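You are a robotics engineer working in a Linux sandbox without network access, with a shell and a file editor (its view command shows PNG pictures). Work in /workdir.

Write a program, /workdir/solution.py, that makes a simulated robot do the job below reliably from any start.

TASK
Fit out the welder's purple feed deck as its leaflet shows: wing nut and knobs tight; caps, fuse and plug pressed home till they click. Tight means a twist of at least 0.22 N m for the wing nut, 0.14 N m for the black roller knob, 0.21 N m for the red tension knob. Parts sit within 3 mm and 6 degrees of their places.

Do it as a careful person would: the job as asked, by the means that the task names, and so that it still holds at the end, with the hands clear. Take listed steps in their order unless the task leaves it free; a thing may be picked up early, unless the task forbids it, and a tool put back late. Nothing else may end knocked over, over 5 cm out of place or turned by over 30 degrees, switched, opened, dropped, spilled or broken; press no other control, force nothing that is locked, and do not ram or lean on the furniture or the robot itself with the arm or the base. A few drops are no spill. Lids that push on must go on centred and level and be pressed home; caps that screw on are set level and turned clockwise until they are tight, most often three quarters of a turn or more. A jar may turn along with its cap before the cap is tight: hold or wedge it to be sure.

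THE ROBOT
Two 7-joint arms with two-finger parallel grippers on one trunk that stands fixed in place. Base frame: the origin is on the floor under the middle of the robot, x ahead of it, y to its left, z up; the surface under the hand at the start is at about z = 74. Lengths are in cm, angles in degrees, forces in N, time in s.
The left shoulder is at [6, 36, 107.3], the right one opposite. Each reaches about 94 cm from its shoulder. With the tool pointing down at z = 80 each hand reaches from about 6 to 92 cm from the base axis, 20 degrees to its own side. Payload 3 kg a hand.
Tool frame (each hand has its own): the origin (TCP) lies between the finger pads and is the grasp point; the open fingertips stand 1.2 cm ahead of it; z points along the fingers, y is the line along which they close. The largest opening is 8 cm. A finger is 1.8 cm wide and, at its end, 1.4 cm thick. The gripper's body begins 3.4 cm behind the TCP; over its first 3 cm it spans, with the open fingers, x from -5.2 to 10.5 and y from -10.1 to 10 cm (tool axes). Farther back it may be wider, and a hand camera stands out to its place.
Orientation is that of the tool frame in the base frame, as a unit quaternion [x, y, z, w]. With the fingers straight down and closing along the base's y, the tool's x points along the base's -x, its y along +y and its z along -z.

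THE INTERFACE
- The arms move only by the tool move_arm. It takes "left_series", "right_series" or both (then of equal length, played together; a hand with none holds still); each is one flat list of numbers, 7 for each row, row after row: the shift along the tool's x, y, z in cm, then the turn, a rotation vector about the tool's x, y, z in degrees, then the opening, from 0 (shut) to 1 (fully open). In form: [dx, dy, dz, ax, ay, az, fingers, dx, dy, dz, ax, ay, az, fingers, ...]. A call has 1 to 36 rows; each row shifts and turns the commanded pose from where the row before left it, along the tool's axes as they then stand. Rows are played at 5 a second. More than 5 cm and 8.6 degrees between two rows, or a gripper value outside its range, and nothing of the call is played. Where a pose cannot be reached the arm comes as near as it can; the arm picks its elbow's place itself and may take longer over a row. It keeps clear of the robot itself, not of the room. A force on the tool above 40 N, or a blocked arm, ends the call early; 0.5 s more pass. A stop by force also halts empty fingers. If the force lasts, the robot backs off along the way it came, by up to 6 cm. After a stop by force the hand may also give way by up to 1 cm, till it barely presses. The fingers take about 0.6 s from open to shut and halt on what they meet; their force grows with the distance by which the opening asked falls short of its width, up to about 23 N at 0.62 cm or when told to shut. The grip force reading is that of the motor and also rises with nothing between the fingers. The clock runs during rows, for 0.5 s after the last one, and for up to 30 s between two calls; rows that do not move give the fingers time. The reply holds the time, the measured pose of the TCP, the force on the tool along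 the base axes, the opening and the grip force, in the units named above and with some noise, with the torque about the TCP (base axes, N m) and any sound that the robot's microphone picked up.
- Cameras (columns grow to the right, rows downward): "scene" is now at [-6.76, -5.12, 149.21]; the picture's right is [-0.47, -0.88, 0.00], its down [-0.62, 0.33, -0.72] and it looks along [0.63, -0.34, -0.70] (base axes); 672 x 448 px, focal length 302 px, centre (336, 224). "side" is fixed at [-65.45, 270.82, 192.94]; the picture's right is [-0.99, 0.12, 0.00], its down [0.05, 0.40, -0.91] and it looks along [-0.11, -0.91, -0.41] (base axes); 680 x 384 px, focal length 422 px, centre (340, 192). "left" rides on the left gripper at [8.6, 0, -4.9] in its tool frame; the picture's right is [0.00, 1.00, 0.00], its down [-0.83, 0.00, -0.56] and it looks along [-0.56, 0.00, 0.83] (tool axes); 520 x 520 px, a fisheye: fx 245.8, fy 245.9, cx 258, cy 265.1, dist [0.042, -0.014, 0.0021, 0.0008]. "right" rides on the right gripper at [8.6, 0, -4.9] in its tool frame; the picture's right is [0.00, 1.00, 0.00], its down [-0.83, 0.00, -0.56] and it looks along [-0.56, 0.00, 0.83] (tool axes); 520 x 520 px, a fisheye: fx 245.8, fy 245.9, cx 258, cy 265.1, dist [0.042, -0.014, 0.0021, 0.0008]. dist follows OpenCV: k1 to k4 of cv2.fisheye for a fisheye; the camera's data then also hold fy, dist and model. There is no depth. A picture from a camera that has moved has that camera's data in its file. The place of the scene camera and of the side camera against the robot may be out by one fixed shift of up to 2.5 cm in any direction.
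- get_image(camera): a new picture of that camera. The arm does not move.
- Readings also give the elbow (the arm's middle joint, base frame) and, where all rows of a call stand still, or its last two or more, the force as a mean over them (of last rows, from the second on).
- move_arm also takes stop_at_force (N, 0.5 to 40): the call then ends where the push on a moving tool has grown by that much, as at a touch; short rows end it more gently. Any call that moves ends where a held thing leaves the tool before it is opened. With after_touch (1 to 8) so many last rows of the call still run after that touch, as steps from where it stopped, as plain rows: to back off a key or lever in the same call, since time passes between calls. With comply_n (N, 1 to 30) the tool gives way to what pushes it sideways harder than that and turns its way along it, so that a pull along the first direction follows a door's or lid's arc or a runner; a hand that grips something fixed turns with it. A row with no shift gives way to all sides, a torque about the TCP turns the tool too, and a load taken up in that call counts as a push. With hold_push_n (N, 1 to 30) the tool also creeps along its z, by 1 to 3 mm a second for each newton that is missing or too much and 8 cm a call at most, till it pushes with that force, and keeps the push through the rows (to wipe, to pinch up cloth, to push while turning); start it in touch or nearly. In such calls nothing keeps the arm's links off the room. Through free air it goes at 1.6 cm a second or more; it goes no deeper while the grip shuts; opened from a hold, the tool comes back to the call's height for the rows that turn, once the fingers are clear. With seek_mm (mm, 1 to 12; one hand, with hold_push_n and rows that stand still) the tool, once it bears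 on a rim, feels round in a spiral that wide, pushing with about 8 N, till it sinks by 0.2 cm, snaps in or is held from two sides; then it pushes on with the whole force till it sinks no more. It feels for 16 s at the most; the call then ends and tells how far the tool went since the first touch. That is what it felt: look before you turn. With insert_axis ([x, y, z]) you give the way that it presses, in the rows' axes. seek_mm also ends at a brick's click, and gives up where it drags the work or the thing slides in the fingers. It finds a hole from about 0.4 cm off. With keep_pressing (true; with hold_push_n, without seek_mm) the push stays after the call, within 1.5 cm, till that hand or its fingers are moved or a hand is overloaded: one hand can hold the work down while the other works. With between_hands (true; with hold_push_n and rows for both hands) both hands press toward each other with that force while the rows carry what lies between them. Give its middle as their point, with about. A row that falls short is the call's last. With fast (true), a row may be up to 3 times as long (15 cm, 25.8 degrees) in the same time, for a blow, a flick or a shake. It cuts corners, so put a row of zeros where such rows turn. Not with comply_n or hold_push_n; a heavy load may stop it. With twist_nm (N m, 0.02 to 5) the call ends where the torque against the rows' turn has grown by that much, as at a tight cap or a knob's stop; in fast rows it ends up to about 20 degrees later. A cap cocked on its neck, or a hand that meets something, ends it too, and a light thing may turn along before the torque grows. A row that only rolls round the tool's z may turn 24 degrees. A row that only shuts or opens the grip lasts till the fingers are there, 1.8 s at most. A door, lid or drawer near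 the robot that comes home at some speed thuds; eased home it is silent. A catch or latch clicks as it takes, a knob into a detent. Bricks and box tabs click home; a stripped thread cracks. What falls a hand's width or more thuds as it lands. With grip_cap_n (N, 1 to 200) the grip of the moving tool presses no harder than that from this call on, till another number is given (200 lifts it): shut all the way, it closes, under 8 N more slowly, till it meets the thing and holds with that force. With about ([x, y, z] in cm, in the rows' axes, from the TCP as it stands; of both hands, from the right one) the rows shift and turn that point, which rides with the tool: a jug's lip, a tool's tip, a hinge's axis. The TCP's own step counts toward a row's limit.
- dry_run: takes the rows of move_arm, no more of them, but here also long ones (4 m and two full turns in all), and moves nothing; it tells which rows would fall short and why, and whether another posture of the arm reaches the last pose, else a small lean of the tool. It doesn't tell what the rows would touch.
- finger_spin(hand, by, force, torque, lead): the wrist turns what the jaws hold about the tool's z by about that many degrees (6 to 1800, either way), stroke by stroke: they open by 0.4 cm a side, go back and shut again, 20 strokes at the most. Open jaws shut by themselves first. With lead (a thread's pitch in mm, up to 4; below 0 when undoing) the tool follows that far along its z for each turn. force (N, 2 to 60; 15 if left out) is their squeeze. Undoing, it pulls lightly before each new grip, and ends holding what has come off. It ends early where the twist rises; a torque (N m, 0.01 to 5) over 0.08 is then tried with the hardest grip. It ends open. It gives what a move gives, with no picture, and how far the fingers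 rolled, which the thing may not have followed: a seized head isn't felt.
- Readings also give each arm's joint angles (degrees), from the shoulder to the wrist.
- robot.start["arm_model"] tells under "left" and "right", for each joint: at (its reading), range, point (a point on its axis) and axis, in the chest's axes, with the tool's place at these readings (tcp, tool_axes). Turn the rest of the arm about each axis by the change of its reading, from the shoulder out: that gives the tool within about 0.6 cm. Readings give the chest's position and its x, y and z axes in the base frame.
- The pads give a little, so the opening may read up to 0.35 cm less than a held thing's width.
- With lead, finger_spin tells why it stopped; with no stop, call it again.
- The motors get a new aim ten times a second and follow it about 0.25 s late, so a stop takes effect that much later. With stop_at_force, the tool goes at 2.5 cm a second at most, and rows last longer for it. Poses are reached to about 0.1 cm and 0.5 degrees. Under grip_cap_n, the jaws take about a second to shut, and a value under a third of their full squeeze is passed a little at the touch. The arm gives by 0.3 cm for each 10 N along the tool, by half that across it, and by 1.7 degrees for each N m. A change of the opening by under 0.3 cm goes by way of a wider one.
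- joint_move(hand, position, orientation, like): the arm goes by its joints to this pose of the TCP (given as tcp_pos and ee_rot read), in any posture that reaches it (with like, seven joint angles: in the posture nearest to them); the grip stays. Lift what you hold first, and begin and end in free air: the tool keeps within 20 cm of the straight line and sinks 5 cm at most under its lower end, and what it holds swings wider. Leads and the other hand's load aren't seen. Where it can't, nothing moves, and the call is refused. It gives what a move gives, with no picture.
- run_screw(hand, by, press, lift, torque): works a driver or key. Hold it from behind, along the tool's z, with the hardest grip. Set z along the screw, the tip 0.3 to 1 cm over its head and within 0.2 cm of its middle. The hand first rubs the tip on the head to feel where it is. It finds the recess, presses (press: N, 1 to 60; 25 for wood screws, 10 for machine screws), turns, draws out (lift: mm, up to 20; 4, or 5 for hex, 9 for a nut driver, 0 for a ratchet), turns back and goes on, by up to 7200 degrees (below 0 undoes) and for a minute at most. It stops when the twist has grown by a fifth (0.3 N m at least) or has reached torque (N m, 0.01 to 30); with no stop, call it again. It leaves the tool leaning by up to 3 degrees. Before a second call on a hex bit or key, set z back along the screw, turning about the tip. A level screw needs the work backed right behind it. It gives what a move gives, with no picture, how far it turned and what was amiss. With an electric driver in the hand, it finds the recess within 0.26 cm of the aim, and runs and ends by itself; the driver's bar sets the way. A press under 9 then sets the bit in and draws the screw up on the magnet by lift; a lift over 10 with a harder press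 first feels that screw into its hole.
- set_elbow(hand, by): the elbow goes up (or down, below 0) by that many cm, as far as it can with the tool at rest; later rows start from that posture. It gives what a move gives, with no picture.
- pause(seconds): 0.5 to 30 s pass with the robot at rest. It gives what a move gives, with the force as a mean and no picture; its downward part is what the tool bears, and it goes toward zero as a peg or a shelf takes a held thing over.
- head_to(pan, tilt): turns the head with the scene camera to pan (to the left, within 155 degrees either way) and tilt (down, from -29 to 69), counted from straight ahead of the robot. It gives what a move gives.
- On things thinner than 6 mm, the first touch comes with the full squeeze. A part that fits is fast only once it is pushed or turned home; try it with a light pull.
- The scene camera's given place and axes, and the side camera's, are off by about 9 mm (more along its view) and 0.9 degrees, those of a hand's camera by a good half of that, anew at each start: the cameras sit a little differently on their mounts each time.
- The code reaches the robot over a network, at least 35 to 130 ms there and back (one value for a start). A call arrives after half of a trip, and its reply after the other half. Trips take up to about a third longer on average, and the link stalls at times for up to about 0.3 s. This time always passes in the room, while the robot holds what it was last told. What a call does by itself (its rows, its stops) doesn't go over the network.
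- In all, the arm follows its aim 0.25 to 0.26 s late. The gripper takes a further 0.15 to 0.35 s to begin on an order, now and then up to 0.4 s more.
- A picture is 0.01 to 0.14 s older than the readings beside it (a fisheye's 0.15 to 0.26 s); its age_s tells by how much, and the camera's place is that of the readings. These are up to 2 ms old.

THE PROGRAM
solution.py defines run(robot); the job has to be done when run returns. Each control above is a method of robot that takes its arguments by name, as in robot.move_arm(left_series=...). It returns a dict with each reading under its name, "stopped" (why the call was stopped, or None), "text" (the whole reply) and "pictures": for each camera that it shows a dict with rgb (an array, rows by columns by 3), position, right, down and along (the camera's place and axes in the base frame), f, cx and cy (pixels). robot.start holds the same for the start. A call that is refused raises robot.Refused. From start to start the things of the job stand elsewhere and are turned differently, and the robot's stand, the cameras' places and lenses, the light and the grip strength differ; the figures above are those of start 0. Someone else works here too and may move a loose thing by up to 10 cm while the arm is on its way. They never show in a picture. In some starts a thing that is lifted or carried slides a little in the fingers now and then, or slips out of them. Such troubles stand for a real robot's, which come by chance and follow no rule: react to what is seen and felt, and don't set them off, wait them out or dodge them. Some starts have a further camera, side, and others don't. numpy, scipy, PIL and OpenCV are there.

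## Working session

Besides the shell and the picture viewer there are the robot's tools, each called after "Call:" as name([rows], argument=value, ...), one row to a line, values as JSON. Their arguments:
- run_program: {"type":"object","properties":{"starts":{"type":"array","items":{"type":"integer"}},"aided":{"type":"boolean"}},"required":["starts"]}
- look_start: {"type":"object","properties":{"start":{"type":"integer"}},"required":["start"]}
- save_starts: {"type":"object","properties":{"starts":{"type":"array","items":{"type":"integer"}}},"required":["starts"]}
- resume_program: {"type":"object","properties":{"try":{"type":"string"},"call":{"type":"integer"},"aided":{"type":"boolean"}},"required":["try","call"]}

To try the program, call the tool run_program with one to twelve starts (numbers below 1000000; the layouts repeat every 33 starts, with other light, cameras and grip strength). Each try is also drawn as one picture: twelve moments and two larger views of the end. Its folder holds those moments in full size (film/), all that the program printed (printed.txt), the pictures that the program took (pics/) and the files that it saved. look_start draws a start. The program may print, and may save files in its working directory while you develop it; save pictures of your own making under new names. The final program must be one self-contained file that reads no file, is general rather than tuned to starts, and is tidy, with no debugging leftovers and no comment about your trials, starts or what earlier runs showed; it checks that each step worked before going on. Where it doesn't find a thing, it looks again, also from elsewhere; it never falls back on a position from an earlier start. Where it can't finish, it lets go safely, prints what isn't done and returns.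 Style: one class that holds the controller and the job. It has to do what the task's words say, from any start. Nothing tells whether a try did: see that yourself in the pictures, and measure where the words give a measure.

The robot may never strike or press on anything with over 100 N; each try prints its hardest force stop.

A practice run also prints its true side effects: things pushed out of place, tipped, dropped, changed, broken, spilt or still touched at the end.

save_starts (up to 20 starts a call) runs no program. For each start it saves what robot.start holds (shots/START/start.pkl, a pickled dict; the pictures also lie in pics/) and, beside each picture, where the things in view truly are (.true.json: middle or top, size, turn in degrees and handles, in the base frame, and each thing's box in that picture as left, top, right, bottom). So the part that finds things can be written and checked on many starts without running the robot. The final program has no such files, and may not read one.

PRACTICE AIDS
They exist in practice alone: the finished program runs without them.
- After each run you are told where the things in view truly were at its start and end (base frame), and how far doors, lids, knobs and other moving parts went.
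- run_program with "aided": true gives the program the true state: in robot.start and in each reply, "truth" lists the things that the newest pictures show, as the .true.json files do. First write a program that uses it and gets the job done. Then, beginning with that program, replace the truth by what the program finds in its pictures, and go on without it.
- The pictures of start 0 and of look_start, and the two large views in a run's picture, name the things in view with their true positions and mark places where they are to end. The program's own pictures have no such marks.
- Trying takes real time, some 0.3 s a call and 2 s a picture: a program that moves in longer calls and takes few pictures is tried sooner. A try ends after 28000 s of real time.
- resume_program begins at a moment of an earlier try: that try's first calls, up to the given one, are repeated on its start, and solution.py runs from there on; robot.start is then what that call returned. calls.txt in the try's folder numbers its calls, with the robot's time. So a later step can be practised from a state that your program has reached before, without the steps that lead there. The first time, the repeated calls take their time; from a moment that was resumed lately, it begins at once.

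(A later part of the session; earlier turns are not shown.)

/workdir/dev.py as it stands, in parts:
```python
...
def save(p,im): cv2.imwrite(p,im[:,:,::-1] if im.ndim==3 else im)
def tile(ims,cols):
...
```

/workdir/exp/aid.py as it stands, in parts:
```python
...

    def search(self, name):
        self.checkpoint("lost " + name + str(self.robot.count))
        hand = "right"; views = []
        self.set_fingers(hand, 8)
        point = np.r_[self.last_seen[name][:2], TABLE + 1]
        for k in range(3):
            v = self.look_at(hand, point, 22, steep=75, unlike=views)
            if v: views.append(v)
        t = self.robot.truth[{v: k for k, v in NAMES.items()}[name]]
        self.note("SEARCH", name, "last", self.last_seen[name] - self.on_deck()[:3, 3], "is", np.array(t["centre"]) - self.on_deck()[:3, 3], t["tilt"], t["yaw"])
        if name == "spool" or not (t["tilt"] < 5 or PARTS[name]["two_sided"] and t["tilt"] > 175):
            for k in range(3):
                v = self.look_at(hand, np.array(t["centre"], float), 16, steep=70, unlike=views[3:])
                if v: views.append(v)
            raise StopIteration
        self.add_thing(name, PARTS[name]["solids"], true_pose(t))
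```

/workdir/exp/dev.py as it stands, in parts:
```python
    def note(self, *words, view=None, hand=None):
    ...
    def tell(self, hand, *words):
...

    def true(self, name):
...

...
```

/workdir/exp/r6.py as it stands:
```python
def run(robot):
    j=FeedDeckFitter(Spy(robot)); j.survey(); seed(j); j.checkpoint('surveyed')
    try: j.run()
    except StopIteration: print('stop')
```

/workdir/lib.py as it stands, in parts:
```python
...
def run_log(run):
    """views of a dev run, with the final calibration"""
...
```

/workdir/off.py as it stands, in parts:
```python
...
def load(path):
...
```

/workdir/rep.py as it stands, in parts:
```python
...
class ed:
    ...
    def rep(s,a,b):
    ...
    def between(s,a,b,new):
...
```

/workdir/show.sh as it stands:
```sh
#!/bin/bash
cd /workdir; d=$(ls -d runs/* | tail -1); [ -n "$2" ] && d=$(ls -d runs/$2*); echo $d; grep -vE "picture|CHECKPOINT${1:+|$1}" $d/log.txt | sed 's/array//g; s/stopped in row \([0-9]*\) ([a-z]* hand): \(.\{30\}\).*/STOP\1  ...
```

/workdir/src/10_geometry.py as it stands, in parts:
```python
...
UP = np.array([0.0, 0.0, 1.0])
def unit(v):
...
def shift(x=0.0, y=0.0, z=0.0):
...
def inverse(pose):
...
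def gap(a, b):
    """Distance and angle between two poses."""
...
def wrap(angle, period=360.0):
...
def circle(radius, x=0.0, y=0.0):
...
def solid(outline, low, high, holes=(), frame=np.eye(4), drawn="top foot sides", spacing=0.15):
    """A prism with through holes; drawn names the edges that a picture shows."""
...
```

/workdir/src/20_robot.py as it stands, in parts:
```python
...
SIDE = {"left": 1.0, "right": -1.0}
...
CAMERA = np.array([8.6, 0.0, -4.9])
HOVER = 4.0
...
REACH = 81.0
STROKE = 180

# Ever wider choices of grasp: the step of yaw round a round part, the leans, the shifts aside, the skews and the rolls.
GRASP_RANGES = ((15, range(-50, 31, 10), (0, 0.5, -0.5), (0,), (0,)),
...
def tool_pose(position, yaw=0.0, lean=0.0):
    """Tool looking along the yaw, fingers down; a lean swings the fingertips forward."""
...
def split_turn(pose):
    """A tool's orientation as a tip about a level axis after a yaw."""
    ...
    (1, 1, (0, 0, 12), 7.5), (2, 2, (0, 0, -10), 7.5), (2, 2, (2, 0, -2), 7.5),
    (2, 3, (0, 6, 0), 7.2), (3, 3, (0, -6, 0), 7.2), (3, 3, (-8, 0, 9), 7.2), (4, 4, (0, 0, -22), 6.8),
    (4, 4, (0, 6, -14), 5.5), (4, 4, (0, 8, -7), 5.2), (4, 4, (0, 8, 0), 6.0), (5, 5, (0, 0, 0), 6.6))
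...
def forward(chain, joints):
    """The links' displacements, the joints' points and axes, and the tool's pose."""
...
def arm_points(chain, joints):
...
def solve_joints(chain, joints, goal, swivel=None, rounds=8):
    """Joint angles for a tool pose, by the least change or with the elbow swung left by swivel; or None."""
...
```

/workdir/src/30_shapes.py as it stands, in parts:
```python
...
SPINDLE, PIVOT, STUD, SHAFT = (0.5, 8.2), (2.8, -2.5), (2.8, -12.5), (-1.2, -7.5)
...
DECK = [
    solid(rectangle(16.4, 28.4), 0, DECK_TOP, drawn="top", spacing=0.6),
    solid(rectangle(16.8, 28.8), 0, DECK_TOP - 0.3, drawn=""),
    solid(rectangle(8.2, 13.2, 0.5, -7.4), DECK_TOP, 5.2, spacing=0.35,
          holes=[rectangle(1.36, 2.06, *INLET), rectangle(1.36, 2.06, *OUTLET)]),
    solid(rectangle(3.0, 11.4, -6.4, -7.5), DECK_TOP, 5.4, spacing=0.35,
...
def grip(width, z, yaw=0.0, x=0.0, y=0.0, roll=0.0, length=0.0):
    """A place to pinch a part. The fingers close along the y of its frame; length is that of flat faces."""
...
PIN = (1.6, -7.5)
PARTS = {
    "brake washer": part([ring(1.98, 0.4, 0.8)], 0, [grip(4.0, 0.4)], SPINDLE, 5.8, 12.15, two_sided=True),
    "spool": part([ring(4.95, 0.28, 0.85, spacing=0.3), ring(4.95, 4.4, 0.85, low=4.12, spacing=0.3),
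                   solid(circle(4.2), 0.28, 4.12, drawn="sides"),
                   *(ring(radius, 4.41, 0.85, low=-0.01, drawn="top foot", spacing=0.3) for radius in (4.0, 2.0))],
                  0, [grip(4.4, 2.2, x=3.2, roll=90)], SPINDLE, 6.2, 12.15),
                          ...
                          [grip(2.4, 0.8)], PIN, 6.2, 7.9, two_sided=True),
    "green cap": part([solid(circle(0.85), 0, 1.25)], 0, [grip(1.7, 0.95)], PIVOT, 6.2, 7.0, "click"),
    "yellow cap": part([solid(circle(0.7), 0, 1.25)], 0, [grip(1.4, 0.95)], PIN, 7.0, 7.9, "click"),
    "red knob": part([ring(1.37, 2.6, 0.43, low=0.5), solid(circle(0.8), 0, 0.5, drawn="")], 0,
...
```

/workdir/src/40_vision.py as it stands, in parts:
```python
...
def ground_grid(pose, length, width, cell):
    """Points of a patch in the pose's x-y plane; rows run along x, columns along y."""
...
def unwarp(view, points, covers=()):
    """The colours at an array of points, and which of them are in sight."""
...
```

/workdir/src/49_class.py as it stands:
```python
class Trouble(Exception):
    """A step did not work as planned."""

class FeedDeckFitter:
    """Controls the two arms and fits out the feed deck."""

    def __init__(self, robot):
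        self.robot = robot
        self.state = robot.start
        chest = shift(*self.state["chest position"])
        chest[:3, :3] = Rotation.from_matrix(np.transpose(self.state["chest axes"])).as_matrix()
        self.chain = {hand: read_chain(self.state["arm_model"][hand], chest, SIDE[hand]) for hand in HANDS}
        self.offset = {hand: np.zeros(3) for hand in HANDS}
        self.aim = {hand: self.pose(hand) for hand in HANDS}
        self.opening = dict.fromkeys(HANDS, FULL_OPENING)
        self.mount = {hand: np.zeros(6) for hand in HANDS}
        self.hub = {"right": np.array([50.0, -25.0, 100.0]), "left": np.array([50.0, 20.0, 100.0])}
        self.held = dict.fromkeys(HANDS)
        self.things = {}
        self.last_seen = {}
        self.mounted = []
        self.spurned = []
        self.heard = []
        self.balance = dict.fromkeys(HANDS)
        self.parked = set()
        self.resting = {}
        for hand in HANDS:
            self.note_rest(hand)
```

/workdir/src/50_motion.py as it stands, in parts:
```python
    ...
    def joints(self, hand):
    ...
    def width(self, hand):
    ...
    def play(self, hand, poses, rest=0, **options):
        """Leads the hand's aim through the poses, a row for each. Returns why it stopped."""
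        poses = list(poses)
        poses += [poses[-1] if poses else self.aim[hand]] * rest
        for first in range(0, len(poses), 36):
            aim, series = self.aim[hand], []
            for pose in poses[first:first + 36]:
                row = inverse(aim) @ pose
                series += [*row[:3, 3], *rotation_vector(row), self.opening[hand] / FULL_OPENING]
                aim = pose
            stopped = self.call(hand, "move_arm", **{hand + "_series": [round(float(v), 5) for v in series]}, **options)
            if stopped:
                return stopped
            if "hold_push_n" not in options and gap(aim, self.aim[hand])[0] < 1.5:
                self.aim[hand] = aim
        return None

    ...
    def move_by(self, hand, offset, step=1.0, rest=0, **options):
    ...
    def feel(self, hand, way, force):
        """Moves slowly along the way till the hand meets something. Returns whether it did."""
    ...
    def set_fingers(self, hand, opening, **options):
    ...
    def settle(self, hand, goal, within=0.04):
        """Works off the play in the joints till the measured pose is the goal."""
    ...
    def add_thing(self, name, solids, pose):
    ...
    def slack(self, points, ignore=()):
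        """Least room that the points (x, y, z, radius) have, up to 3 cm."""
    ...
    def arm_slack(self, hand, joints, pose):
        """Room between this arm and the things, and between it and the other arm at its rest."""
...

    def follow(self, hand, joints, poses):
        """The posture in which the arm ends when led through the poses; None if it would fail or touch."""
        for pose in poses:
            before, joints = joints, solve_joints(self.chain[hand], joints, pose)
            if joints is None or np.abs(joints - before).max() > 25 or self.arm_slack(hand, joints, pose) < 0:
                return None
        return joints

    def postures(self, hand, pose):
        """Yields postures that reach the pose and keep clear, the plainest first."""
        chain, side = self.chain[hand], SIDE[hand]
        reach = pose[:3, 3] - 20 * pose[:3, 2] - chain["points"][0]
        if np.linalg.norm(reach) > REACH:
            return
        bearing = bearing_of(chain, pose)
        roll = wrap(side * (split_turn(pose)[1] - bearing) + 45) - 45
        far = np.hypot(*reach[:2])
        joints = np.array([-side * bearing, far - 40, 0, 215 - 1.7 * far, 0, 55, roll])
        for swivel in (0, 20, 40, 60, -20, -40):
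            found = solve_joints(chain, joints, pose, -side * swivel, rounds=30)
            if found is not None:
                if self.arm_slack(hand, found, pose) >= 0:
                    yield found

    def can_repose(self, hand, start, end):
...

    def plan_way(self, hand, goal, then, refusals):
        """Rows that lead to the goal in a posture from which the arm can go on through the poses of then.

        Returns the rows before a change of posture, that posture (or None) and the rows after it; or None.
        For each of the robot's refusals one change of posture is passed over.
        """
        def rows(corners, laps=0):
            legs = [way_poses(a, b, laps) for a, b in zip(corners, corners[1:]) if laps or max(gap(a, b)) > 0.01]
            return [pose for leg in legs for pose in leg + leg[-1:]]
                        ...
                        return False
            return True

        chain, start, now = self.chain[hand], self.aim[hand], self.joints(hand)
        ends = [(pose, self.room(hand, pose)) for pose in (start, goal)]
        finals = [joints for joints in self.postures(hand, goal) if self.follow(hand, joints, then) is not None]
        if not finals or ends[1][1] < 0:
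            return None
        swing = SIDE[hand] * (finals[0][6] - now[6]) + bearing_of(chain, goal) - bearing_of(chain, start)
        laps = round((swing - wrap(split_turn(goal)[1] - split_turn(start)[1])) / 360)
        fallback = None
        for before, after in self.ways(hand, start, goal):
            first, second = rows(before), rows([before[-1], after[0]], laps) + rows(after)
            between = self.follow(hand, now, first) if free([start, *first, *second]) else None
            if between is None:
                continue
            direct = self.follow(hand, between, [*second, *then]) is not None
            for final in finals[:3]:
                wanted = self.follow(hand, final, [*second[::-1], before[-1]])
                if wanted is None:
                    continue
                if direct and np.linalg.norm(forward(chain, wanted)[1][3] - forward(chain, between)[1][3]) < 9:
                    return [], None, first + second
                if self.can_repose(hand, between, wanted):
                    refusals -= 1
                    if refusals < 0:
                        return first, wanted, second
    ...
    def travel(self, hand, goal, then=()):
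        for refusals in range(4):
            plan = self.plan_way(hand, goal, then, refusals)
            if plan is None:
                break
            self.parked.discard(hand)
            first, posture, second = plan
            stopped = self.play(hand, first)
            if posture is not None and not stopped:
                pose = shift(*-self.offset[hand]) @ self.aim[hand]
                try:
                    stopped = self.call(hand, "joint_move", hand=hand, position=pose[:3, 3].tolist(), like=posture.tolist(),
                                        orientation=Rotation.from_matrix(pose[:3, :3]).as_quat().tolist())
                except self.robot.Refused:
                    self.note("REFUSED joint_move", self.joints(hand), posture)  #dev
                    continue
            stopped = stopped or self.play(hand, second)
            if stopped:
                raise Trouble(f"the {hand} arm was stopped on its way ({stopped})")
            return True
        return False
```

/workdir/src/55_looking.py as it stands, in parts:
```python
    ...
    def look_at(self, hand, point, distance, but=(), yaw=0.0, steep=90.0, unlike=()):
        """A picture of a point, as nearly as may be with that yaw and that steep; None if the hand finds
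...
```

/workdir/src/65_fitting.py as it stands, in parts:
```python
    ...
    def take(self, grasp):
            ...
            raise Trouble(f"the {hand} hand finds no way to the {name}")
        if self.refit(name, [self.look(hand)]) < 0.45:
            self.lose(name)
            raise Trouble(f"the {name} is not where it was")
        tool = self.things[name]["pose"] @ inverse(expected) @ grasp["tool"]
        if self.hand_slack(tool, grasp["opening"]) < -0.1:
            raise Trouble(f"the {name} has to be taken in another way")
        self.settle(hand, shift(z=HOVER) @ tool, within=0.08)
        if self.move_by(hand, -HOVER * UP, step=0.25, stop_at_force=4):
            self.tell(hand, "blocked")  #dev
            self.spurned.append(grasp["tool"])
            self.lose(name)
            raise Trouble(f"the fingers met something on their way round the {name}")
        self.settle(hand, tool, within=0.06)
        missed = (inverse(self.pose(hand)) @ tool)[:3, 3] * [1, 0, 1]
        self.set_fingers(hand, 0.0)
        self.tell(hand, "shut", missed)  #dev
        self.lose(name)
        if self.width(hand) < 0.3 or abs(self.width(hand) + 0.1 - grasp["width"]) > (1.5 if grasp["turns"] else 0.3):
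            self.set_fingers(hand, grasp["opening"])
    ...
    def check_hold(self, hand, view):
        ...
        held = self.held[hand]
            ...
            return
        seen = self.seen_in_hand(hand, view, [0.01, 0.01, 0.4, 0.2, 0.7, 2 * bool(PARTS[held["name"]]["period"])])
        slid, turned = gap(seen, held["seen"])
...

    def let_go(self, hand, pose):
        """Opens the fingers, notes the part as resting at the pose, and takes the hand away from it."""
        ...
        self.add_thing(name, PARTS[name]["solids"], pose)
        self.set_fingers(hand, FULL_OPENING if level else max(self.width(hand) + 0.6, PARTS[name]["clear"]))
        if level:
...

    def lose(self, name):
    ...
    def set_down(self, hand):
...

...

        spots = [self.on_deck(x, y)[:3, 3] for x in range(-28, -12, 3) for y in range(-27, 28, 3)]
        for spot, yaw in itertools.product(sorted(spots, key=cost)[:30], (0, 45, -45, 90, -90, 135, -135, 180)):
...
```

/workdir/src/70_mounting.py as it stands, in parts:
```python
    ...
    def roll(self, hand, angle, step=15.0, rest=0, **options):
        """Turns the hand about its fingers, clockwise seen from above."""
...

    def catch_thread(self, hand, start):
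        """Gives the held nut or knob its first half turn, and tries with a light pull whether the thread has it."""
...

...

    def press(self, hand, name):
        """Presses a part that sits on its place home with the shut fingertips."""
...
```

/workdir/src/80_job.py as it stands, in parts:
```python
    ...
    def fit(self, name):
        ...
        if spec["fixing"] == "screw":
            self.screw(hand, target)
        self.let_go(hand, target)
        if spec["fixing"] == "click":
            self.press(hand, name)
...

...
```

```bash
cd /workdir && cat > t29.py <<'E'
from off import *
np.set_printoptions(precision=1,suppress=True,linewidth=200)
def swivel(chain,q):
    p=forward(chain,q)[1]; line=unit(p[4]-p[0]); up=p[3]-p[0]; up=up-line*(up@line); return np.degrees(np.arcsin(unit(up)@unit(np.cross(UP,line))))
D=[]
for s in (0,1,2):
    chain,data=pickle.load(open(f'runs/028_start{s}/elbow.pkl','rb'))
    for kind,q,a,poses,q2,pose,t in data:
        if kind=='jm': print('jm',np.array(a),q2-a, round(swivel(chain,q2))) if s==0 else 0; continue
        p=q
        for x in poses:
            if p is not None: p=solve_joints(chain,p,x)
        if p is None: continue
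        D.append((q,p,q2,swivel(chain,q),swivel(chain,p),swivel(chain,q2),np.linalg.norm(forward(chain,p)[1][3]-forward(chain,q2)[1][3]),chain,poses,a))
E=np.array([d[6] for d in D]); print(len(D),np.percentile(E,[50,80,90,97,100]))
for d in sorted(D,key=lambda d:-d[6])[:14]: print(d[0],d[1]-d[0],d[2]-d[0],np.round(d[3:7],1))
print()
for d in D[20:50]: print(d[0],np.round(d[3:7],1))
pickle.dump(D,open('elbow_all.pkl','wb')); print(chain['range'])
E
python3 t29.py
```

```text
jm [-28.1  21.3  46.5 107.4 -24.5  82.  -13.9] [-1.6  0.5  1.9  0.2 -0.9  0.2  0.4] 17
jm [ 12.9   2.9   7.6 142.7  -0.7  34.4 -62.7] [-3.3 -0.1  3.2  0.2  0.2 -0.2 -0.1] 1
jm [  37.4   39.6  -30.    83.4   35.7   77.2 -139. ] [-1.8 -0.9  2.5  0.4 -1.5 -0.7  0.6] -17
jm [ 121.1   65.2 -104.6  147.4   84.6   71.4  -77.7] [ 0.6 -1.9 -0.   0.  -1.1 -1.9  0.3] -64
498 [0.1 0.2 0.3 0.5 1.7]
[-138.    48.7  132.5  168.   -40.9   57.5   55. ] [ 3.4  0.6  1.5 -2.5  0.9  2.2 -4. ] [ 5.9  2.8 -1.  -3.  -1.6  4.3 -1.9] [36.9 37.3 40.6  1.7]
[-133.7   43.5  135.6  166.1  -36.6   54.    51.2] [-6.5  3.2 -0.3  2.5 -1.9  1.3  2.4] [-4.3  5.2 -3.1  1.9 -4.3  3.5  3.8] [31.4 33.7 36.9  1.6]
[  50.5  -22.5  -44.3  165.4   -8.    11.3 -208.3] [-8.2  1.1  5.8 -3.1  0.7  9.6 12.8] [-3.1 -0.3 -0.3 -3.6 -5.4 10.1 17.2] [15.7 13.4 16.1  1.5]
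[ 143.    24.5 -122.5  150.7   45.8   41.5  -53.6] [ 4.7 -2.  -0.2  0.2  6.6 -8.8 -9. ] [  1.1  -0.2   3.1  -0.3   9.1  -7.1 -10.5] [-21.4 -19.5 -21.8   1.3]
[ 138.4   23.  -124.   149.6   33.9   51.   -39.9] [  7.7  -0.2  -1.6   1.3   9.6 -10.9 -12.2] [  4.6   1.5   1.5   1.1  11.9  -9.5 -13.7] [-19.8 -19.2 -21.4   1.2]
[-99.7  18.2  84.7 141.6 -28.9  40.5  11.2] [-20.3   2.8  22.6  -2.    2.4   9.6  -1.3] [-17.7   4.6  20.4  -2.5  -0.1  10.7   0.7] [18.3 20.9 22.9  1.1]
[-44.    8.8  65.1 142.5 -52.4  11.4 -58.2] [-31.7  -4.9  35.5   3.7  25.6   3.   -2.3] [-27.6  -3.3  30.9   3.2  21.4   4.    0.9] [8.  3.9 5.5 1. ]
[-82.3  12.4  82.5 129.5   7.1  78.1  43.6] [-15.1  -5.   21.1   3.6   1.6 -10.4  13.5] [-12.   -3.5  18.1   3.4   0.  -10.3  15. ] [12.8  7.5  9.1  0.9]
[-32.1  20.6  48.1 130.8 -79.4  13.6 -81.2] [  4.9   2.1  -3.8  -3.6 -25.5  -1.6   9.8] [  3.    3.   -1.9  -3.6 -25.   -0.7   8.6] [15.2 15.7 16.8  0.6]
[ 34.3  10.8 -33.1 127.1   9.6  39.2   1.8] [ 5.7  1.2 -2.5  0.1 -5.3  0.5 24.9] [ 9.1  2.  -5.7  0.  -4.7  0.4 25. ] [-6.  -7.1 -8.1  0.6]
[ 34.8   4.6 -27.7 131.4  -7.8  67.8 -71.7] [-2.   7.5 -2.8 -7.4 -0.4  5.3 10.6] [ 1.7  8.2 -6.6 -7.5  0.6  5.1  9.8] [-2.2 -6.2 -7.3  0.6]
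[ -12.    14.5    2.5  113.8   -1.    51.8 -179.4] [ -3.9   4.6   0.3  -8.5  -0.1   3.8 -18. ] [ -0.8   4.7  -3.1  -8.8   1.    4.  -18.5] [ 0.6  0.9 -0.2  0.5]
[  38.7  -15.5  -21.6  162.7    9.4   14.3 -181. ] [  4.1  -3.2  -8.7   2.   -2.8  -2.1 -21.7] [  6.   -3.4 -11.4   1.8  -5.7  -2.1 -19.7] [ 5.7  9.4 10.3  0.5]
[ 121.7   63.3 -104.6  147.4   83.5   69.5  -77.4] [ -1.6  -2.2  -1.2  -0.9  -5.8   3.  -16.2] [ -1.6  -3.   -1.2  -1.1  -6.    2.6 -16.3] [-63.9 -61.8 -60.9   0.5]

[ 26.9  -6.1  11.  145.3 -29.4  50.2 -55.9] [-1.2 -0.7 -0.8  0.1]
[ 23.4  -6.2   7.  145.3 -23.   47.3 -52.4] [-0.8 -0.3 -0.3  0.1]
[ 20.1  -4.7   3.1 143.2 -15.3  46.7 -50. ] [-0.3  0.   0.   0. ]
[ 16.9  -2.1  -0.4 140.   -7.6  48.2 -47.4] [ 0.  -0.1 -0.1  0. ]
[ 13.9   1.7  -3.2 134.7  -1.2  52.5 -42.7] [-0.1 -0.7 -0.7  0. ]
[ 10.7   6.8  -6.  127.4   4.6  59.  -37.3] [-0.7 -1.9 -1.9  0.2]
[  7.8  12.5  -8.5 119.3   9.4  66.4 -30.1] [-1.9 -3.8 -3.7  0.1]
[  4.8  20.  -10.8 108.6  13.4  76.  -21.2] [-3.7 -6.3 -7.4  0.4]
[  3.7  28.9 -15.3  96.2  17.8  86.9 -11.6] [ -7.4 -10.8 -10.6   0.1]
[ -0.6  39.1 -16.7  80.6  21.2  99.4  -0.1] [-10.6 -13.9 -13.7   0.2]
[ -6.6  52.7 -17.2  58.4  25.2 114.5  14.6] [-13.7 -13.7 -13.7   0.2]
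[ -6.7  52.7 -17.2  58.3  25.3 114.6  14.5] [-13.7 -11.4 -11.1   0.3]
[  0.3  40.9 -16.9  76.2  19.5 102.1   3.5] [-11.1  -8.5  -8.3   0.1]
[  5.4  32.5 -15.4  87.7  14.   92.7  -4.9] [-8.3 -6.1 -5.9  0.1]
[  9.8  25.7 -13.5  96.4   7.8  85.5 -11.3] [-5.9 -4.1 -4.   0.1]
[ 13.8  20.4 -11.1 103.    1.3  80.3 -16.7] [-4.  -2.6 -2.5  0.2]
[ 17.4  16.6  -8.5 107.2  -5.5  77.8 -21.8] [-2.5 -1.8 -1.8  0.1]
[-29.7  21.8  48.4 107.6 -25.4  82.2 -13.5] [16.7 16.  15.9  0.1]
[-33.2  19.8  51.7 112.4 -24.8  73.1 -27.4] [15.9 14.9 14.9  0.1]
[-36.5  17.7  55.  117.5 -25.1  63.7 -41.1] [14.9 14.2 13.9  0.2]
[-40.   16.   58.2 122.6 -25.8  53.6 -54.7] [13.9 14.  14.9  0.4]
[-43.8  16.6  62.3 126.4 -29.7  44.7 -65.8] [14.9 15.6 15.1  0.2]
[-45.2  16.8  63.2 130.1 -35.9  35.1 -75.6] [15.1 16.1 16.3  0.1]
[-43.7  18.5  61.3 131.9 -45.1  27.2 -82.7] [16.3 16.  16.   0. ]
[-39.2  19.4  55.9 132.6 -59.1  19.2 -85.4] [16.  15.1 15.2  0.1]
[-32.1  20.6  48.1 130.8 -79.4  13.6 -81.2] [15.2 15.7 16.8  0.6]
[ -29.1   23.6   46.2  127.2 -104.4   12.9  -72.6] [16.8 19.2 19.2  0. ]
[ -27.8   26.2   48.   125.2 -126.3   16.9  -66.3] [19.2 19.2 19.1  0.1]
[ -27.8   26.1   47.9  125.2 -126.1   16.8  -66.4] [19.1 17.1 16.9  0.1]
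[ -29.6   22.7   48.9  128.5 -113.    14.1  -60.1] [16.9 14.2 14.2  0.1]
[[-164.  164.]
 [ -99.   99.]
 [-164.  164.]
 [   6.  174.]
 [-164.  164.]
 [ -33.  179.]
 [-209.  119.]]
```

```bash
cd /workdir && cat > t28.py <<'E'
from off import *
import glob
np.set_printoptions(precision=1,suppress=True,linewidth=200)
j=load('runs/027_start14/ck_lost_inlet_guide417.pkl'); h='right'; j.state['right_width']=8.
def go(hand,goal,then=()):
    p=j.plan_way(hand,goal,then,0)
    if p is None: return False
    print('goal',goal[:3,3],split_turn(goal),len(p[0]),p[1],len(p[2]))
    q=j.joints(h) if p[1] is None else p[1]
    for pose in p[2]:
        q=solve_joints(j.chain[h],q,pose); print(q,pose[:3,3],forward(j.chain[h],q)[1][3],round(j.slack(arm_points(j.chain[h],q)),1))
    j.state['right_joint angles']=q; j.aim[h]=goal
    return True
j.go=go; j.look=lambda hand:{'camera':j.aim[h]@shift(*CAMERA)}
V=[]
for k in range(2): V.append(j.look_at(h,np.r_[j.last_seen['inlet guide'][:2],75],22,steep=75,unlike=V))
E
python3 t28.py
```

```text
goal [ 47.2 -42.8  88.5] (array([-12. ,  20.8,   0. ]), np.float64(29.999999999999993)) 0 None 10
[ 10.1  23.3 -22.8 132.8  -3.2  71.  -15.8] [ 39.3 -47.5  82.2] [ 25.8 -35.7 133.3] 3.0
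[ 10.7  20.8 -22.4 133.8  -4.1  69.  -17.2] [ 40.2 -46.9  83. ] [ 24.7 -35.7 134.1] 3.0
[ 11.3  18.5 -22.  134.7  -5.   67.  -18.5] [ 41.2 -46.3  83.7] [ 23.6 -35.6 134.8] 3.0
[ 11.9  16.2 -21.6 135.6  -6.1  65.  -19.8] [ 42.2 -45.7  84.5] [ 22.5 -35.6 135.5] 3.0
[ 12.5  14.1 -21.2 136.4  -7.3  63.1 -21. ] [ 43.2 -45.1  85.3] [ 21.5 -35.6 136.1] 3.0
[ 13.1  12.2 -20.8 137.1  -8.6  61.  -22.2] [ 44.2 -44.6  86.1] [ 20.5 -35.6 136.5] 3.0
[ 13.7  10.4 -20.4 137.8 -10.1  59.  -23.3] [ 45.2 -44.   86.9] [ 19.6 -35.6 137. ] 3.0
[ 14.4   8.8 -20.  138.3 -11.7  57.1 -24.3] [ 46.2 -43.4  87.7] [ 18.8 -35.6 137.3] 3.0
[ 15.    7.3 -19.6 138.8 -13.5  55.1 -25.1] [ 47.2 -42.8  88.5] [ 18.  -35.6 137.7] 3.0
[ 15.    7.3 -19.6 138.8 -13.5  55.1 -25.1] [ 47.2 -42.8  88.5] [ 18.  -35.6 137.7] 3.0
goal [ 38.3 -47.5  92.2] (array([10.4, -6. ,  0. ]), np.float64(59.99999999999999)) 0 None 10
[ 13.7   3.6 -20.2 142.7 -12.9  51.4 -30.3] [ 46.2 -43.3  88.9] [ 16.2 -36.4 138.3] 3.0
[ 12.6   0.1 -21.  146.4 -12.2  47.9 -35.8] [ 45.2 -43.9  89.3] [ 14.2 -37.2 138.9] 3.0
[ 11.5  -3.4 -22.1 149.9 -11.2  44.7 -41.7] [ 44.2 -44.4  89.7] [ 12.3 -37.9 139.3] 3.0
[ 10.6  -6.8 -23.6 153.2 -10.   41.7 -48. ] [ 43.3 -44.9  90.1] [ 10.3 -38.5 139.6] 3.0
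[  9.9 -10.2 -25.4 156.3  -8.6  39.1 -54.6] [ 42.3 -45.4  90.6] [  8.4 -39.2 139.7] 3.0
[  9.4 -13.6 -27.6 159.2  -7.3  36.8 -61.4] [ 41.3 -46.   91. ] [  6.3 -39.8 139.7] 3.0
[  9.1 -17.1 -30.3 161.9  -6.   35.  -68.3] [ 40.3 -46.5  91.4] [  4.2 -40.5 139.6] 3.0
[  8.9 -20.7 -33.4 164.3  -5.1  33.6 -75.2] [ 39.3 -47.   91.8] [  2.  -41.2 139.3] 3.0
[  8.7 -24.5 -36.9 166.5  -4.5  32.7 -82. ] [ 38.3 -47.5  92.2] [ -0.3 -42.  138.8] 3.0
[  8.7 -24.5 -36.9 166.5  -4.5  32.7 -82. ] [ 38.3 -47.5  92.2] [ -0.3 -42.  138.8] 3.0
```

```bash
cd /workdir && for s in 5 16 17 14; do echo "== $s"; grep -E "first stroke|pull|stroke [1-9]|twist" runs/027_start$s/log.txt | sed 's/[][]/ /g' | awk '{for(i=1;i<=NF;i++){if($i=="F")f=i; if($i=="T")t=i; if($i=="at")a=i}; if($3=="twist") printf "t%.2f ", $(t+3); else if ($3=="pull") printf "pull(z%s F%.1f) ", $(a+3), $(f+3); else if ($3=="first") printf "\nfirst(z%s %.0f,%.0f) ",$(a+3),$(f+1),$(f+2); else printf "%.0f,%.0f ", $(f+1),$(f+2)}'; echo; grep -E "press" runs/027_start$s/log.txt | sed 's/[][]/ /g' | awk '{printf "%s/%s ", $4,$6}'; echo; grep -E "DONE" runs/027_start$s/log.txt | sed 's/array//; s/[][(),]/ /g' | awk '{printf "%s:%s,%s,%s ", substr($4,1,3),$(NF-3),$(NF-2),$(NF-1)}'; echo; done
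```

```text
== 5

first(z14.76 -2,-2) pull(z14.76 F-8.0) -4,-1 2,3 -1,3 -4,0 -4,0 -2,3 -2,2 -3,1 0,4 1,3 t-0.05 t0.08 t0.08 t0.16 t0.19 t0.19 t0.21 t0.23 t0.33 t0.34 t0.44 
first(z9.39 -4,3) pull(z9.39 F-4.3) -1,-2 -1,-0 -2,4 -1,0 -0,1 -2,3 -3,2 -3,-1 -3,2 -1,3 t0.19 t0.23 t0.20 0,-1 t0.31 
first(z9.38 -1,0) pull(z9.39 F-7.4) 0,-0 -2,-3 -3,1 -4,4 1,0 1,1 -2,3 -3,2 -2,2 -3,2 0,0 t0.03 t0.26 t0.22 t0.36 
pressure/right pressure/5.8 pressure/moved pressure/moved pressure/(array( pressure/ 0.10/snap' 0.11/snap' -0.01/snap' 0.04/snap' 
bra:-0.03,-0.,0. spo:-0.03,-0.,0. spo:-0.03,-0.,0.01 col:-0.03,-0.,0.02 win:-0.03,-0.,0.02 dri:-0.05,-0.,0.01 bla:-0.05,-0.,0. inl:-0.05,-0.,-0.05 out:-0.05,-0.,-0.05 pre:-0.1,-0.,-0.02 idl:-0.05,-0.,0. gre:-0.04,-0.,0.08 yel:-0.05,-0.,0.08 red:-0.05,-0.,0. fus:-0.05,0.,-0.05 plu:-0.05,0.,-0.02 
== 16

first(z14.74 -1,-1) pull(z14.74 F-7.4) -1,-2 -2,-2 -3,-2 -3,-0 0,-0 -4,-1 -3,-2 -0,-2 -1,-1 -2,2 t0.10 t0.14 t0.14 t0.13 t0.19 t0.21 t0.28 t0.30 t0.43 
first(z9.41 -3,-1) pull(z9.41 F-5.4) -1,-1 -1,1 1,1 -0,1 -0,1 -1,1 4,0 3,1 1,1 -1,-3 t0.11 t0.14 t0.21 -0,-0 t0.28 
first(z9.28 1,1) pull(z9.29 F-4.3) -1,-1 -1,0 0,-0 0,1 -1,-2 -3,-3 0,1 -4,0 -4,0 -1,-0 0,-1 t0.05 t0.14 t0.20 t0.17 t0.14 t0.21 t0.30 t0.12 t0.17 t0.07 t0.26 t0.31 t0.20 t0.17 t0.24 t0.03 t0.04 t0.19 t0.22 t0.03 t0.19 t0.08 t0.04 t0.26 t0.15 t0.15 t0.10 t0.00 -0,-0 t0.21 t0.17 t0.13 t0.15 t0.11 t0.08 t0.14 t0.25 t0.14 t0.23 t0.17 t0.02 t0.17 t0.20 t0.15 t0.06 t0.32 
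pressure/right pressure/-26.23 pressure/moved pressure/moved pressure/(array( pressure/ 0.09/snap' 0.11/snap' -0.02/snap' 0.02/snap' 
bra:-0.04,-0.06,-0.02 spo:-0.04,0.04,-0.02 spo:-0.04,-0.06,-0.01 col:-0.04,-0.06,-0. win:-0.04,-0.06,-0. dri:-0.03,0.04,-0.01 bla:-0.03,-0.06,-0.02 inl:-0.03,0.04,-0.07 out:-0.02,-0.06,-0.07 pre:0.02,0.05,-0.05 idl:-0.03,0.04,-0.02 gre:-0.03,-0.05,0.05 yel:0.07,0.04,0.05 red:-0.02,-0.05,-0.02 fus:-0.03,-0.06,-0.08 plu:-0.03,-0.06,-0.04 
== 17

first(z14.88 -4,-4) pull(z14.88 F-4.0) 1,0 -4,-0 5,3 -0,1 4,1 0,-4 5,3 1,2 1,5 1,2 t0.10 t0.08 t0.15 t0.17 t0.20 t0.19 t0.37 t0.37 t0.43 
first(z9.4 -6,3) pull(z9.41 F-5.8) 0,2 -3,2 2,5 -1,4 -3,2 -0,1 6,-1 2,1 1,4 -4,1 t0.21 -4,1 t0.19 t0.23 t0.20 t0.29 
first(z9.45 -4,2) pull(z9.75 F-0.2) 
first(z9.31 1,-1) pull(z9.31 F-5.8) 2,1 2,-2 4,0 0,3 1,-2 -2,1 -3,1 -3,2 -3,1 -5,-1 -4,0 t0.06 t0.10 t0.24 t0.33 t0.27 t0.10 t0.06 t0.13 t0.13 t0.12 t0.01 t0.05 -0,-4 t0.31 t0.13 t0.19 t0.02 
pressure/right pressure/-21.63 pressure/moved pressure/moved pressure/(array( pressure/ 0.09/snap' 0.09/snap' -0.01/snap' 0.03/snap' 
bra:-0.02,0.01,-0.01 spo:-0.02,0.11,-0.01 spo:-0.02,0.01,0. col:-0.02,0.01,0.01 win:-0.02,0.01,0.01 dri:-0.02,0.01,0. bla:-0.02,0.01,-0.01 inl:-0.02,0.01,-0.06 out:-0.02,0.01,-0.06 pre:0.03,0.01,-0.03 idl:0.08,0.01,-0.01 gre:-0.02,0.01,0.07 yel:-0.02,0.01,0.07 red:-0.02,0.01,-0.01 fus:-0.02,0.01,-0.06 plu:-0.02,0.01,-0.03 
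== 14

first(z14.79 4,-3) pull(z14.8 F-3.3) 7,-4 4,-3 5,-2 5,-2 0,0 4,-2 4,-2 4,-2 4,-1 5,-5 t-0.02 t0.14 t0.09 t0.18 t0.24 t0.26 t0.30 t0.33 t0.32 t0.40 
first(z9.34 -4,1) pull(z9.34 F-7.0) -2,0 -0,1 -3,0 2,2 0,3 -1,4 1,3 -3,4 -0,1 1,2 t0.22 t0.23 t0.24 

bra:-0.02,0.02,0.01 spo:0.05,0.07,0.01 spo:0.05,0.17,0.02 col:0.05,0.07,0.03 win:0.05,0.07,0.03 dri:-0.,0.01,0.02 bla:-0.,0.01,0.01 
```

```bash
cd /workdir && cat > /tmp/e.py <<'E'
from rep import ed
with ed('src/70_mounting.py') as f:
    f.between('    def catch_thread','    def press(','''    def catch_thread(self, hand):
        """Gives the held nut or knob its first half turn, and tries with a light pull whether the thread has it."""
        start = self.pose(hand)
        for x, y in ((0, 0), *circle(0.1)[::6], (0, 0)):
            self.roll(hand, STROKE, step=12, hold_push_n=4)
            self.tell(hand, "first stroke")  #dev
            low = self.pose(hand)[2, 3]
            self.move_by(hand, 0.55 * UP, step=0.15, rest=2)
            self.tell(hand, "pull")  #dev
            if self.pose(hand)[2, 3] < low + 0.17:
                self.move_by(hand, -0.4 * UP)
                return
            self.roll(hand, -STROKE, step=20)
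            self.settle(hand, shift(x, y, 0.35) @ start, within=0.03)
            self.feel(hand, -0.9 * UP, force=4)
        self.move_by(hand, UP)
        raise Trouble(f"the thread does not take the {self.held[hand]['name']}")

    def screw(self, hand, target):
        """Runs the held nut or knob down its thread by half turns, tightens it and lets go."""
        held = self.held[hand]
        name, spec = held["name"], PARTS[held["name"]]
        yaw, opening = split_turn(self.pose(hand))[1], max(held["width"] + 0.7, spec["clear"])
        seated = tool_pose((*target[:2, 3], (target @ inverse(held["seat"]))[2, 3]), yaw)

        def turned():
            return wrap(yaw - split_turn(self.aim[hand])[1] - STROKE / 2) + STROKE / 2

        self.catch_thread(hand)
        self.held[hand] = None
        self.add_thing(name, spec["solids"], target)
        twist, firm, tight = 0.0, [], False
        for stroke in range(1, 20):
            self.set_fingers(hand, opening)
            self.aim[hand] = self.pose(hand)
            self.roll(hand, -turned(), step=23)
            self.settle(hand, shift(z=max(0.0, spec["travel"] - stroke * spec["pitch"] * STROKE / 360)) @ seated, within=0.07)
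            self.set_fingers(hand, 0.0)
            if self.width(hand) < 0.5 * held["width"]:
                self.lose(name)
                raise Trouble(f"the {name} has come off its thread")
            for _ in range(STROKE // 4):
                if tight or turned() > STROKE - 2:
                    break
                if twist > 0.07 or self.roll(hand, STROKE - turned(), twist_nm=0.12):
                    self.roll(hand, 4, rest=2)
                    twist = self.state[hand + "_ft_torque"][2]
                    self.tell(hand, "  twist", turned())  #dev
                    self.spy(hand, name)  #dev
                    if firm or twist > 1.25 * spec["torque"]:
                        firm.append(twist)
                    tight = twist > 1.7 * spec["torque"] or len(firm) > 12 and sorted(firm)[-3] > 1.25 * spec["torque"]
            self.tell(hand, "stroke", stroke)  #dev
            if tight:
                break
        self.set_fingers(hand, opening)
        self.move_by(hand, HOVER * UP, step=0.7)
        if not tight:
            raise Failure(f"the {name} does not get tight")

''')
with ed('src/49_class.py') as f:
    f.rep('''class FeedDeckFitter:''','''class Failure(Exception):
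    """The job cannot go on."""


class FeedDeckFitter:''')
with ed('src/80_job.py') as f:
    f.rep('''            self.screw(hand, target)
        self.let_go(hand, target)''','''            self.screw(hand, target)
        else:
            self.let_go(hand, target)''')
with ed('src/65_fitting.py') as f:
    f.rep('''[0.01, 0.01, 0.4, 0.2, 0.7, 2 * bool(PARTS[held["name"]]["period"])]''','[0.01, 0.01, 0.4, 0.2, 0.7, 0]')
    f.rep('''        if self.move_by(hand, -HOVER * UP, step=0.25, stop_at_force=4):
''','''        self.move_by(hand, -HOVER * UP, step=0.25, stop_at_force=4)
        if self.pose(hand)[2, 3] > tool[2, 3] + 0.35:
''')
    f.rep('''        self.settle(hand, tool, within=0.06)
''','''        self.settle(hand, shift(z=(self.pose(hand) - tool)[2, 3] + 0.05 if self.state["stopped"] else 0) @ tool, within=0.06)
''')
    f.rep('max(self.width(hand) + 0.6, PARTS[name]["clear"])','self.width(hand) + 0.6')
    f.rep('for y in range(-27, 28, 3)','for y in range(-18, 25, 3)')
with ed('src/30_shapes.py') as f:
    f.rep('[solid(circle(0.85), 0, 1.25)], 0, [grip(1.7, 0.95)], PIVOT, 6.2, 7.0','[solid(circle(0.85), 0, 1.28)], 0, [grip(1.7, 0.95)], PIVOT, 6.25, 7.0')
    f.rep('[solid(circle(0.7), 0, 1.25)], 0, [grip(1.4, 0.95)], PIN, 7.0, 7.9','[solid(circle(0.7), 0, 1.28)], 0, [grip(1.4, 0.95)], PIN, 7.05, 7.9')
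with ed('src/20_robot.py') as f:
    f.rep('(2, 3, (0, 6, 0), 7.2), (3, 3, (0, -6, 0), 7.2), (3, 3, (-8, 0, 9), 7.2)','(2, 3, (0, 6, 0), 8.0), (3, 3, (0, -6, 0), 8.0), (3, 3, (-8, 0, 9), 7.6)')
with ed('src/50_motion.py') as f:
    f.rep('''            if "hold_push_n" not in options and gap(aim, self.aim[hand])[0] < 1.5:
                self.aim[hand] = aim
''','''            distance, angle = gap(aim, self.aim[hand])
            if distance > 1.5 or angle > 8:
                return "it fell short"
            if "hold_push_n" not in options:
                self.aim[hand] = aim
''')
    f.rep('''    def follow(self, hand, joints, poses):
        """The posture in which the arm ends when led through the poses; None if it would fail or touch."""''','''    def follow(self, hand, joints, poses, margin=0.0):
        """The posture in which the arm ends when led through the poses; None if it would fail or lose its margin."""''')
    f.rep('self.arm_slack(hand, joints, pose) < 0:\n                return None','self.arm_slack(hand, joints, pose) < margin:\n                return None')
    f.rep('''        for swivel in (0, 20, 40, 60, -20, -40):
            found = solve_joints(chain, joints, pose, -side * swivel, rounds=30)
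            if found is not None:
                if self.arm_slack(hand, found, pose) >= 0:
                    yield found
''','''        cramped = []
        for swivel in (0, 20, 40, 60, -20, -40):
            found = solve_joints(chain, joints, pose, -side * swivel, rounds=30)
            slack = -1 if found is None else self.arm_slack(hand, found, pose)
            if slack >= ARM_MARGIN:
                yield found
            elif slack >= 0:
                cramped.append(found)
        yield from cramped
''')
    f.rep('def plan_way(self, hand, goal, then, refusals):','def plan_way(self, hand, goal, then, refusals, margin):')
    f.rep('''        swing = SIDE''','''        margin = min(margin, self.arm_slack(hand, now, start) - 0.3, max(0.0, self.arm_slack(hand, finals[0], goal) - 0.3))
        swing = SIDE''')
    f.rep('between = self.follow(hand, now, first) if','between = self.follow(hand, now, first, margin) if')
    f.rep('''            direct = self.follow(hand, between, [*second, *then]) is not None
''','''            arrival = self.follow(hand, between, second, margin)
            direct = arrival is not None and self.follow(hand, arrival, then) is not None
''')
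    f.rep('[*second[::-1], before[-1]])','[*second[::-1], before[-1]], margin)')
    f.rep('''            plan = self.plan_way(hand, goal, then, refusals)
''','''            plan = self.plan_way(hand, goal, then, refusals, ARM_MARGIN) or self.plan_way(hand, goal, then, refusals, 0.0)
''')
with ed('src/20_robot.py') as f:
    f.rep('STROKE = 180\n','STROKE = 180\nARM_MARGIN = 2.5\n')
with ed('exp/aid.py') as f:
    f.rep('''    def search(''','''    def spy(self, hand, name):
        if name != 'wing nut':
            t = self.state[hand + "_ft_torque"][2]; self.robot.get_image(camera=hand); self.note("   yaw", name, self.true(name)[1], t)

    def search(''')
with ed('exp/r6.py') as f:
    f.rep("except StopIteration: print('stop')","except (StopIteration,Failure) as e: print('stop',e)")
E
python3 /tmp/e.py && ./build.sh exp/aid.py exp/dev.py exp/m1.py exp/r6.py && echo ok; cat > t30.py <<'E'
from lib import *
V,L=run_log('027_start5'); V=[v for v in V if v['time']<125 and v['held'] is None][:18]
print(len(V),[ (v['hand'][0],round(v['time'])) for v in V])
deck=L['things']['deck']; deck=V[-1]['things']['deck']
P=ground_grid(deck@shift(0,0,0.3),76,80,.25)
ims=[]
for v in V[:]:
    c,s=unwarp(v,P,[(DECK[:2],deck)]); ims.append((c*s[...,None])[::-1,::-1])
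save('v/a.png',tile(ims[:18],5))
E
python3 t30.py
```

```text
ok
18 [('r', 0), ('l', 0), ('r', 9), ('r', 14), ('r', 18), ('r', 23), ('r', 28), ('r', 39), ('r', 43), ('r', 46), ('r', 49), ('r', 55), ('r', 58), ('l', 67), ('l', 72), ('l', 78), ('l', 88), ('l', 95)]
```

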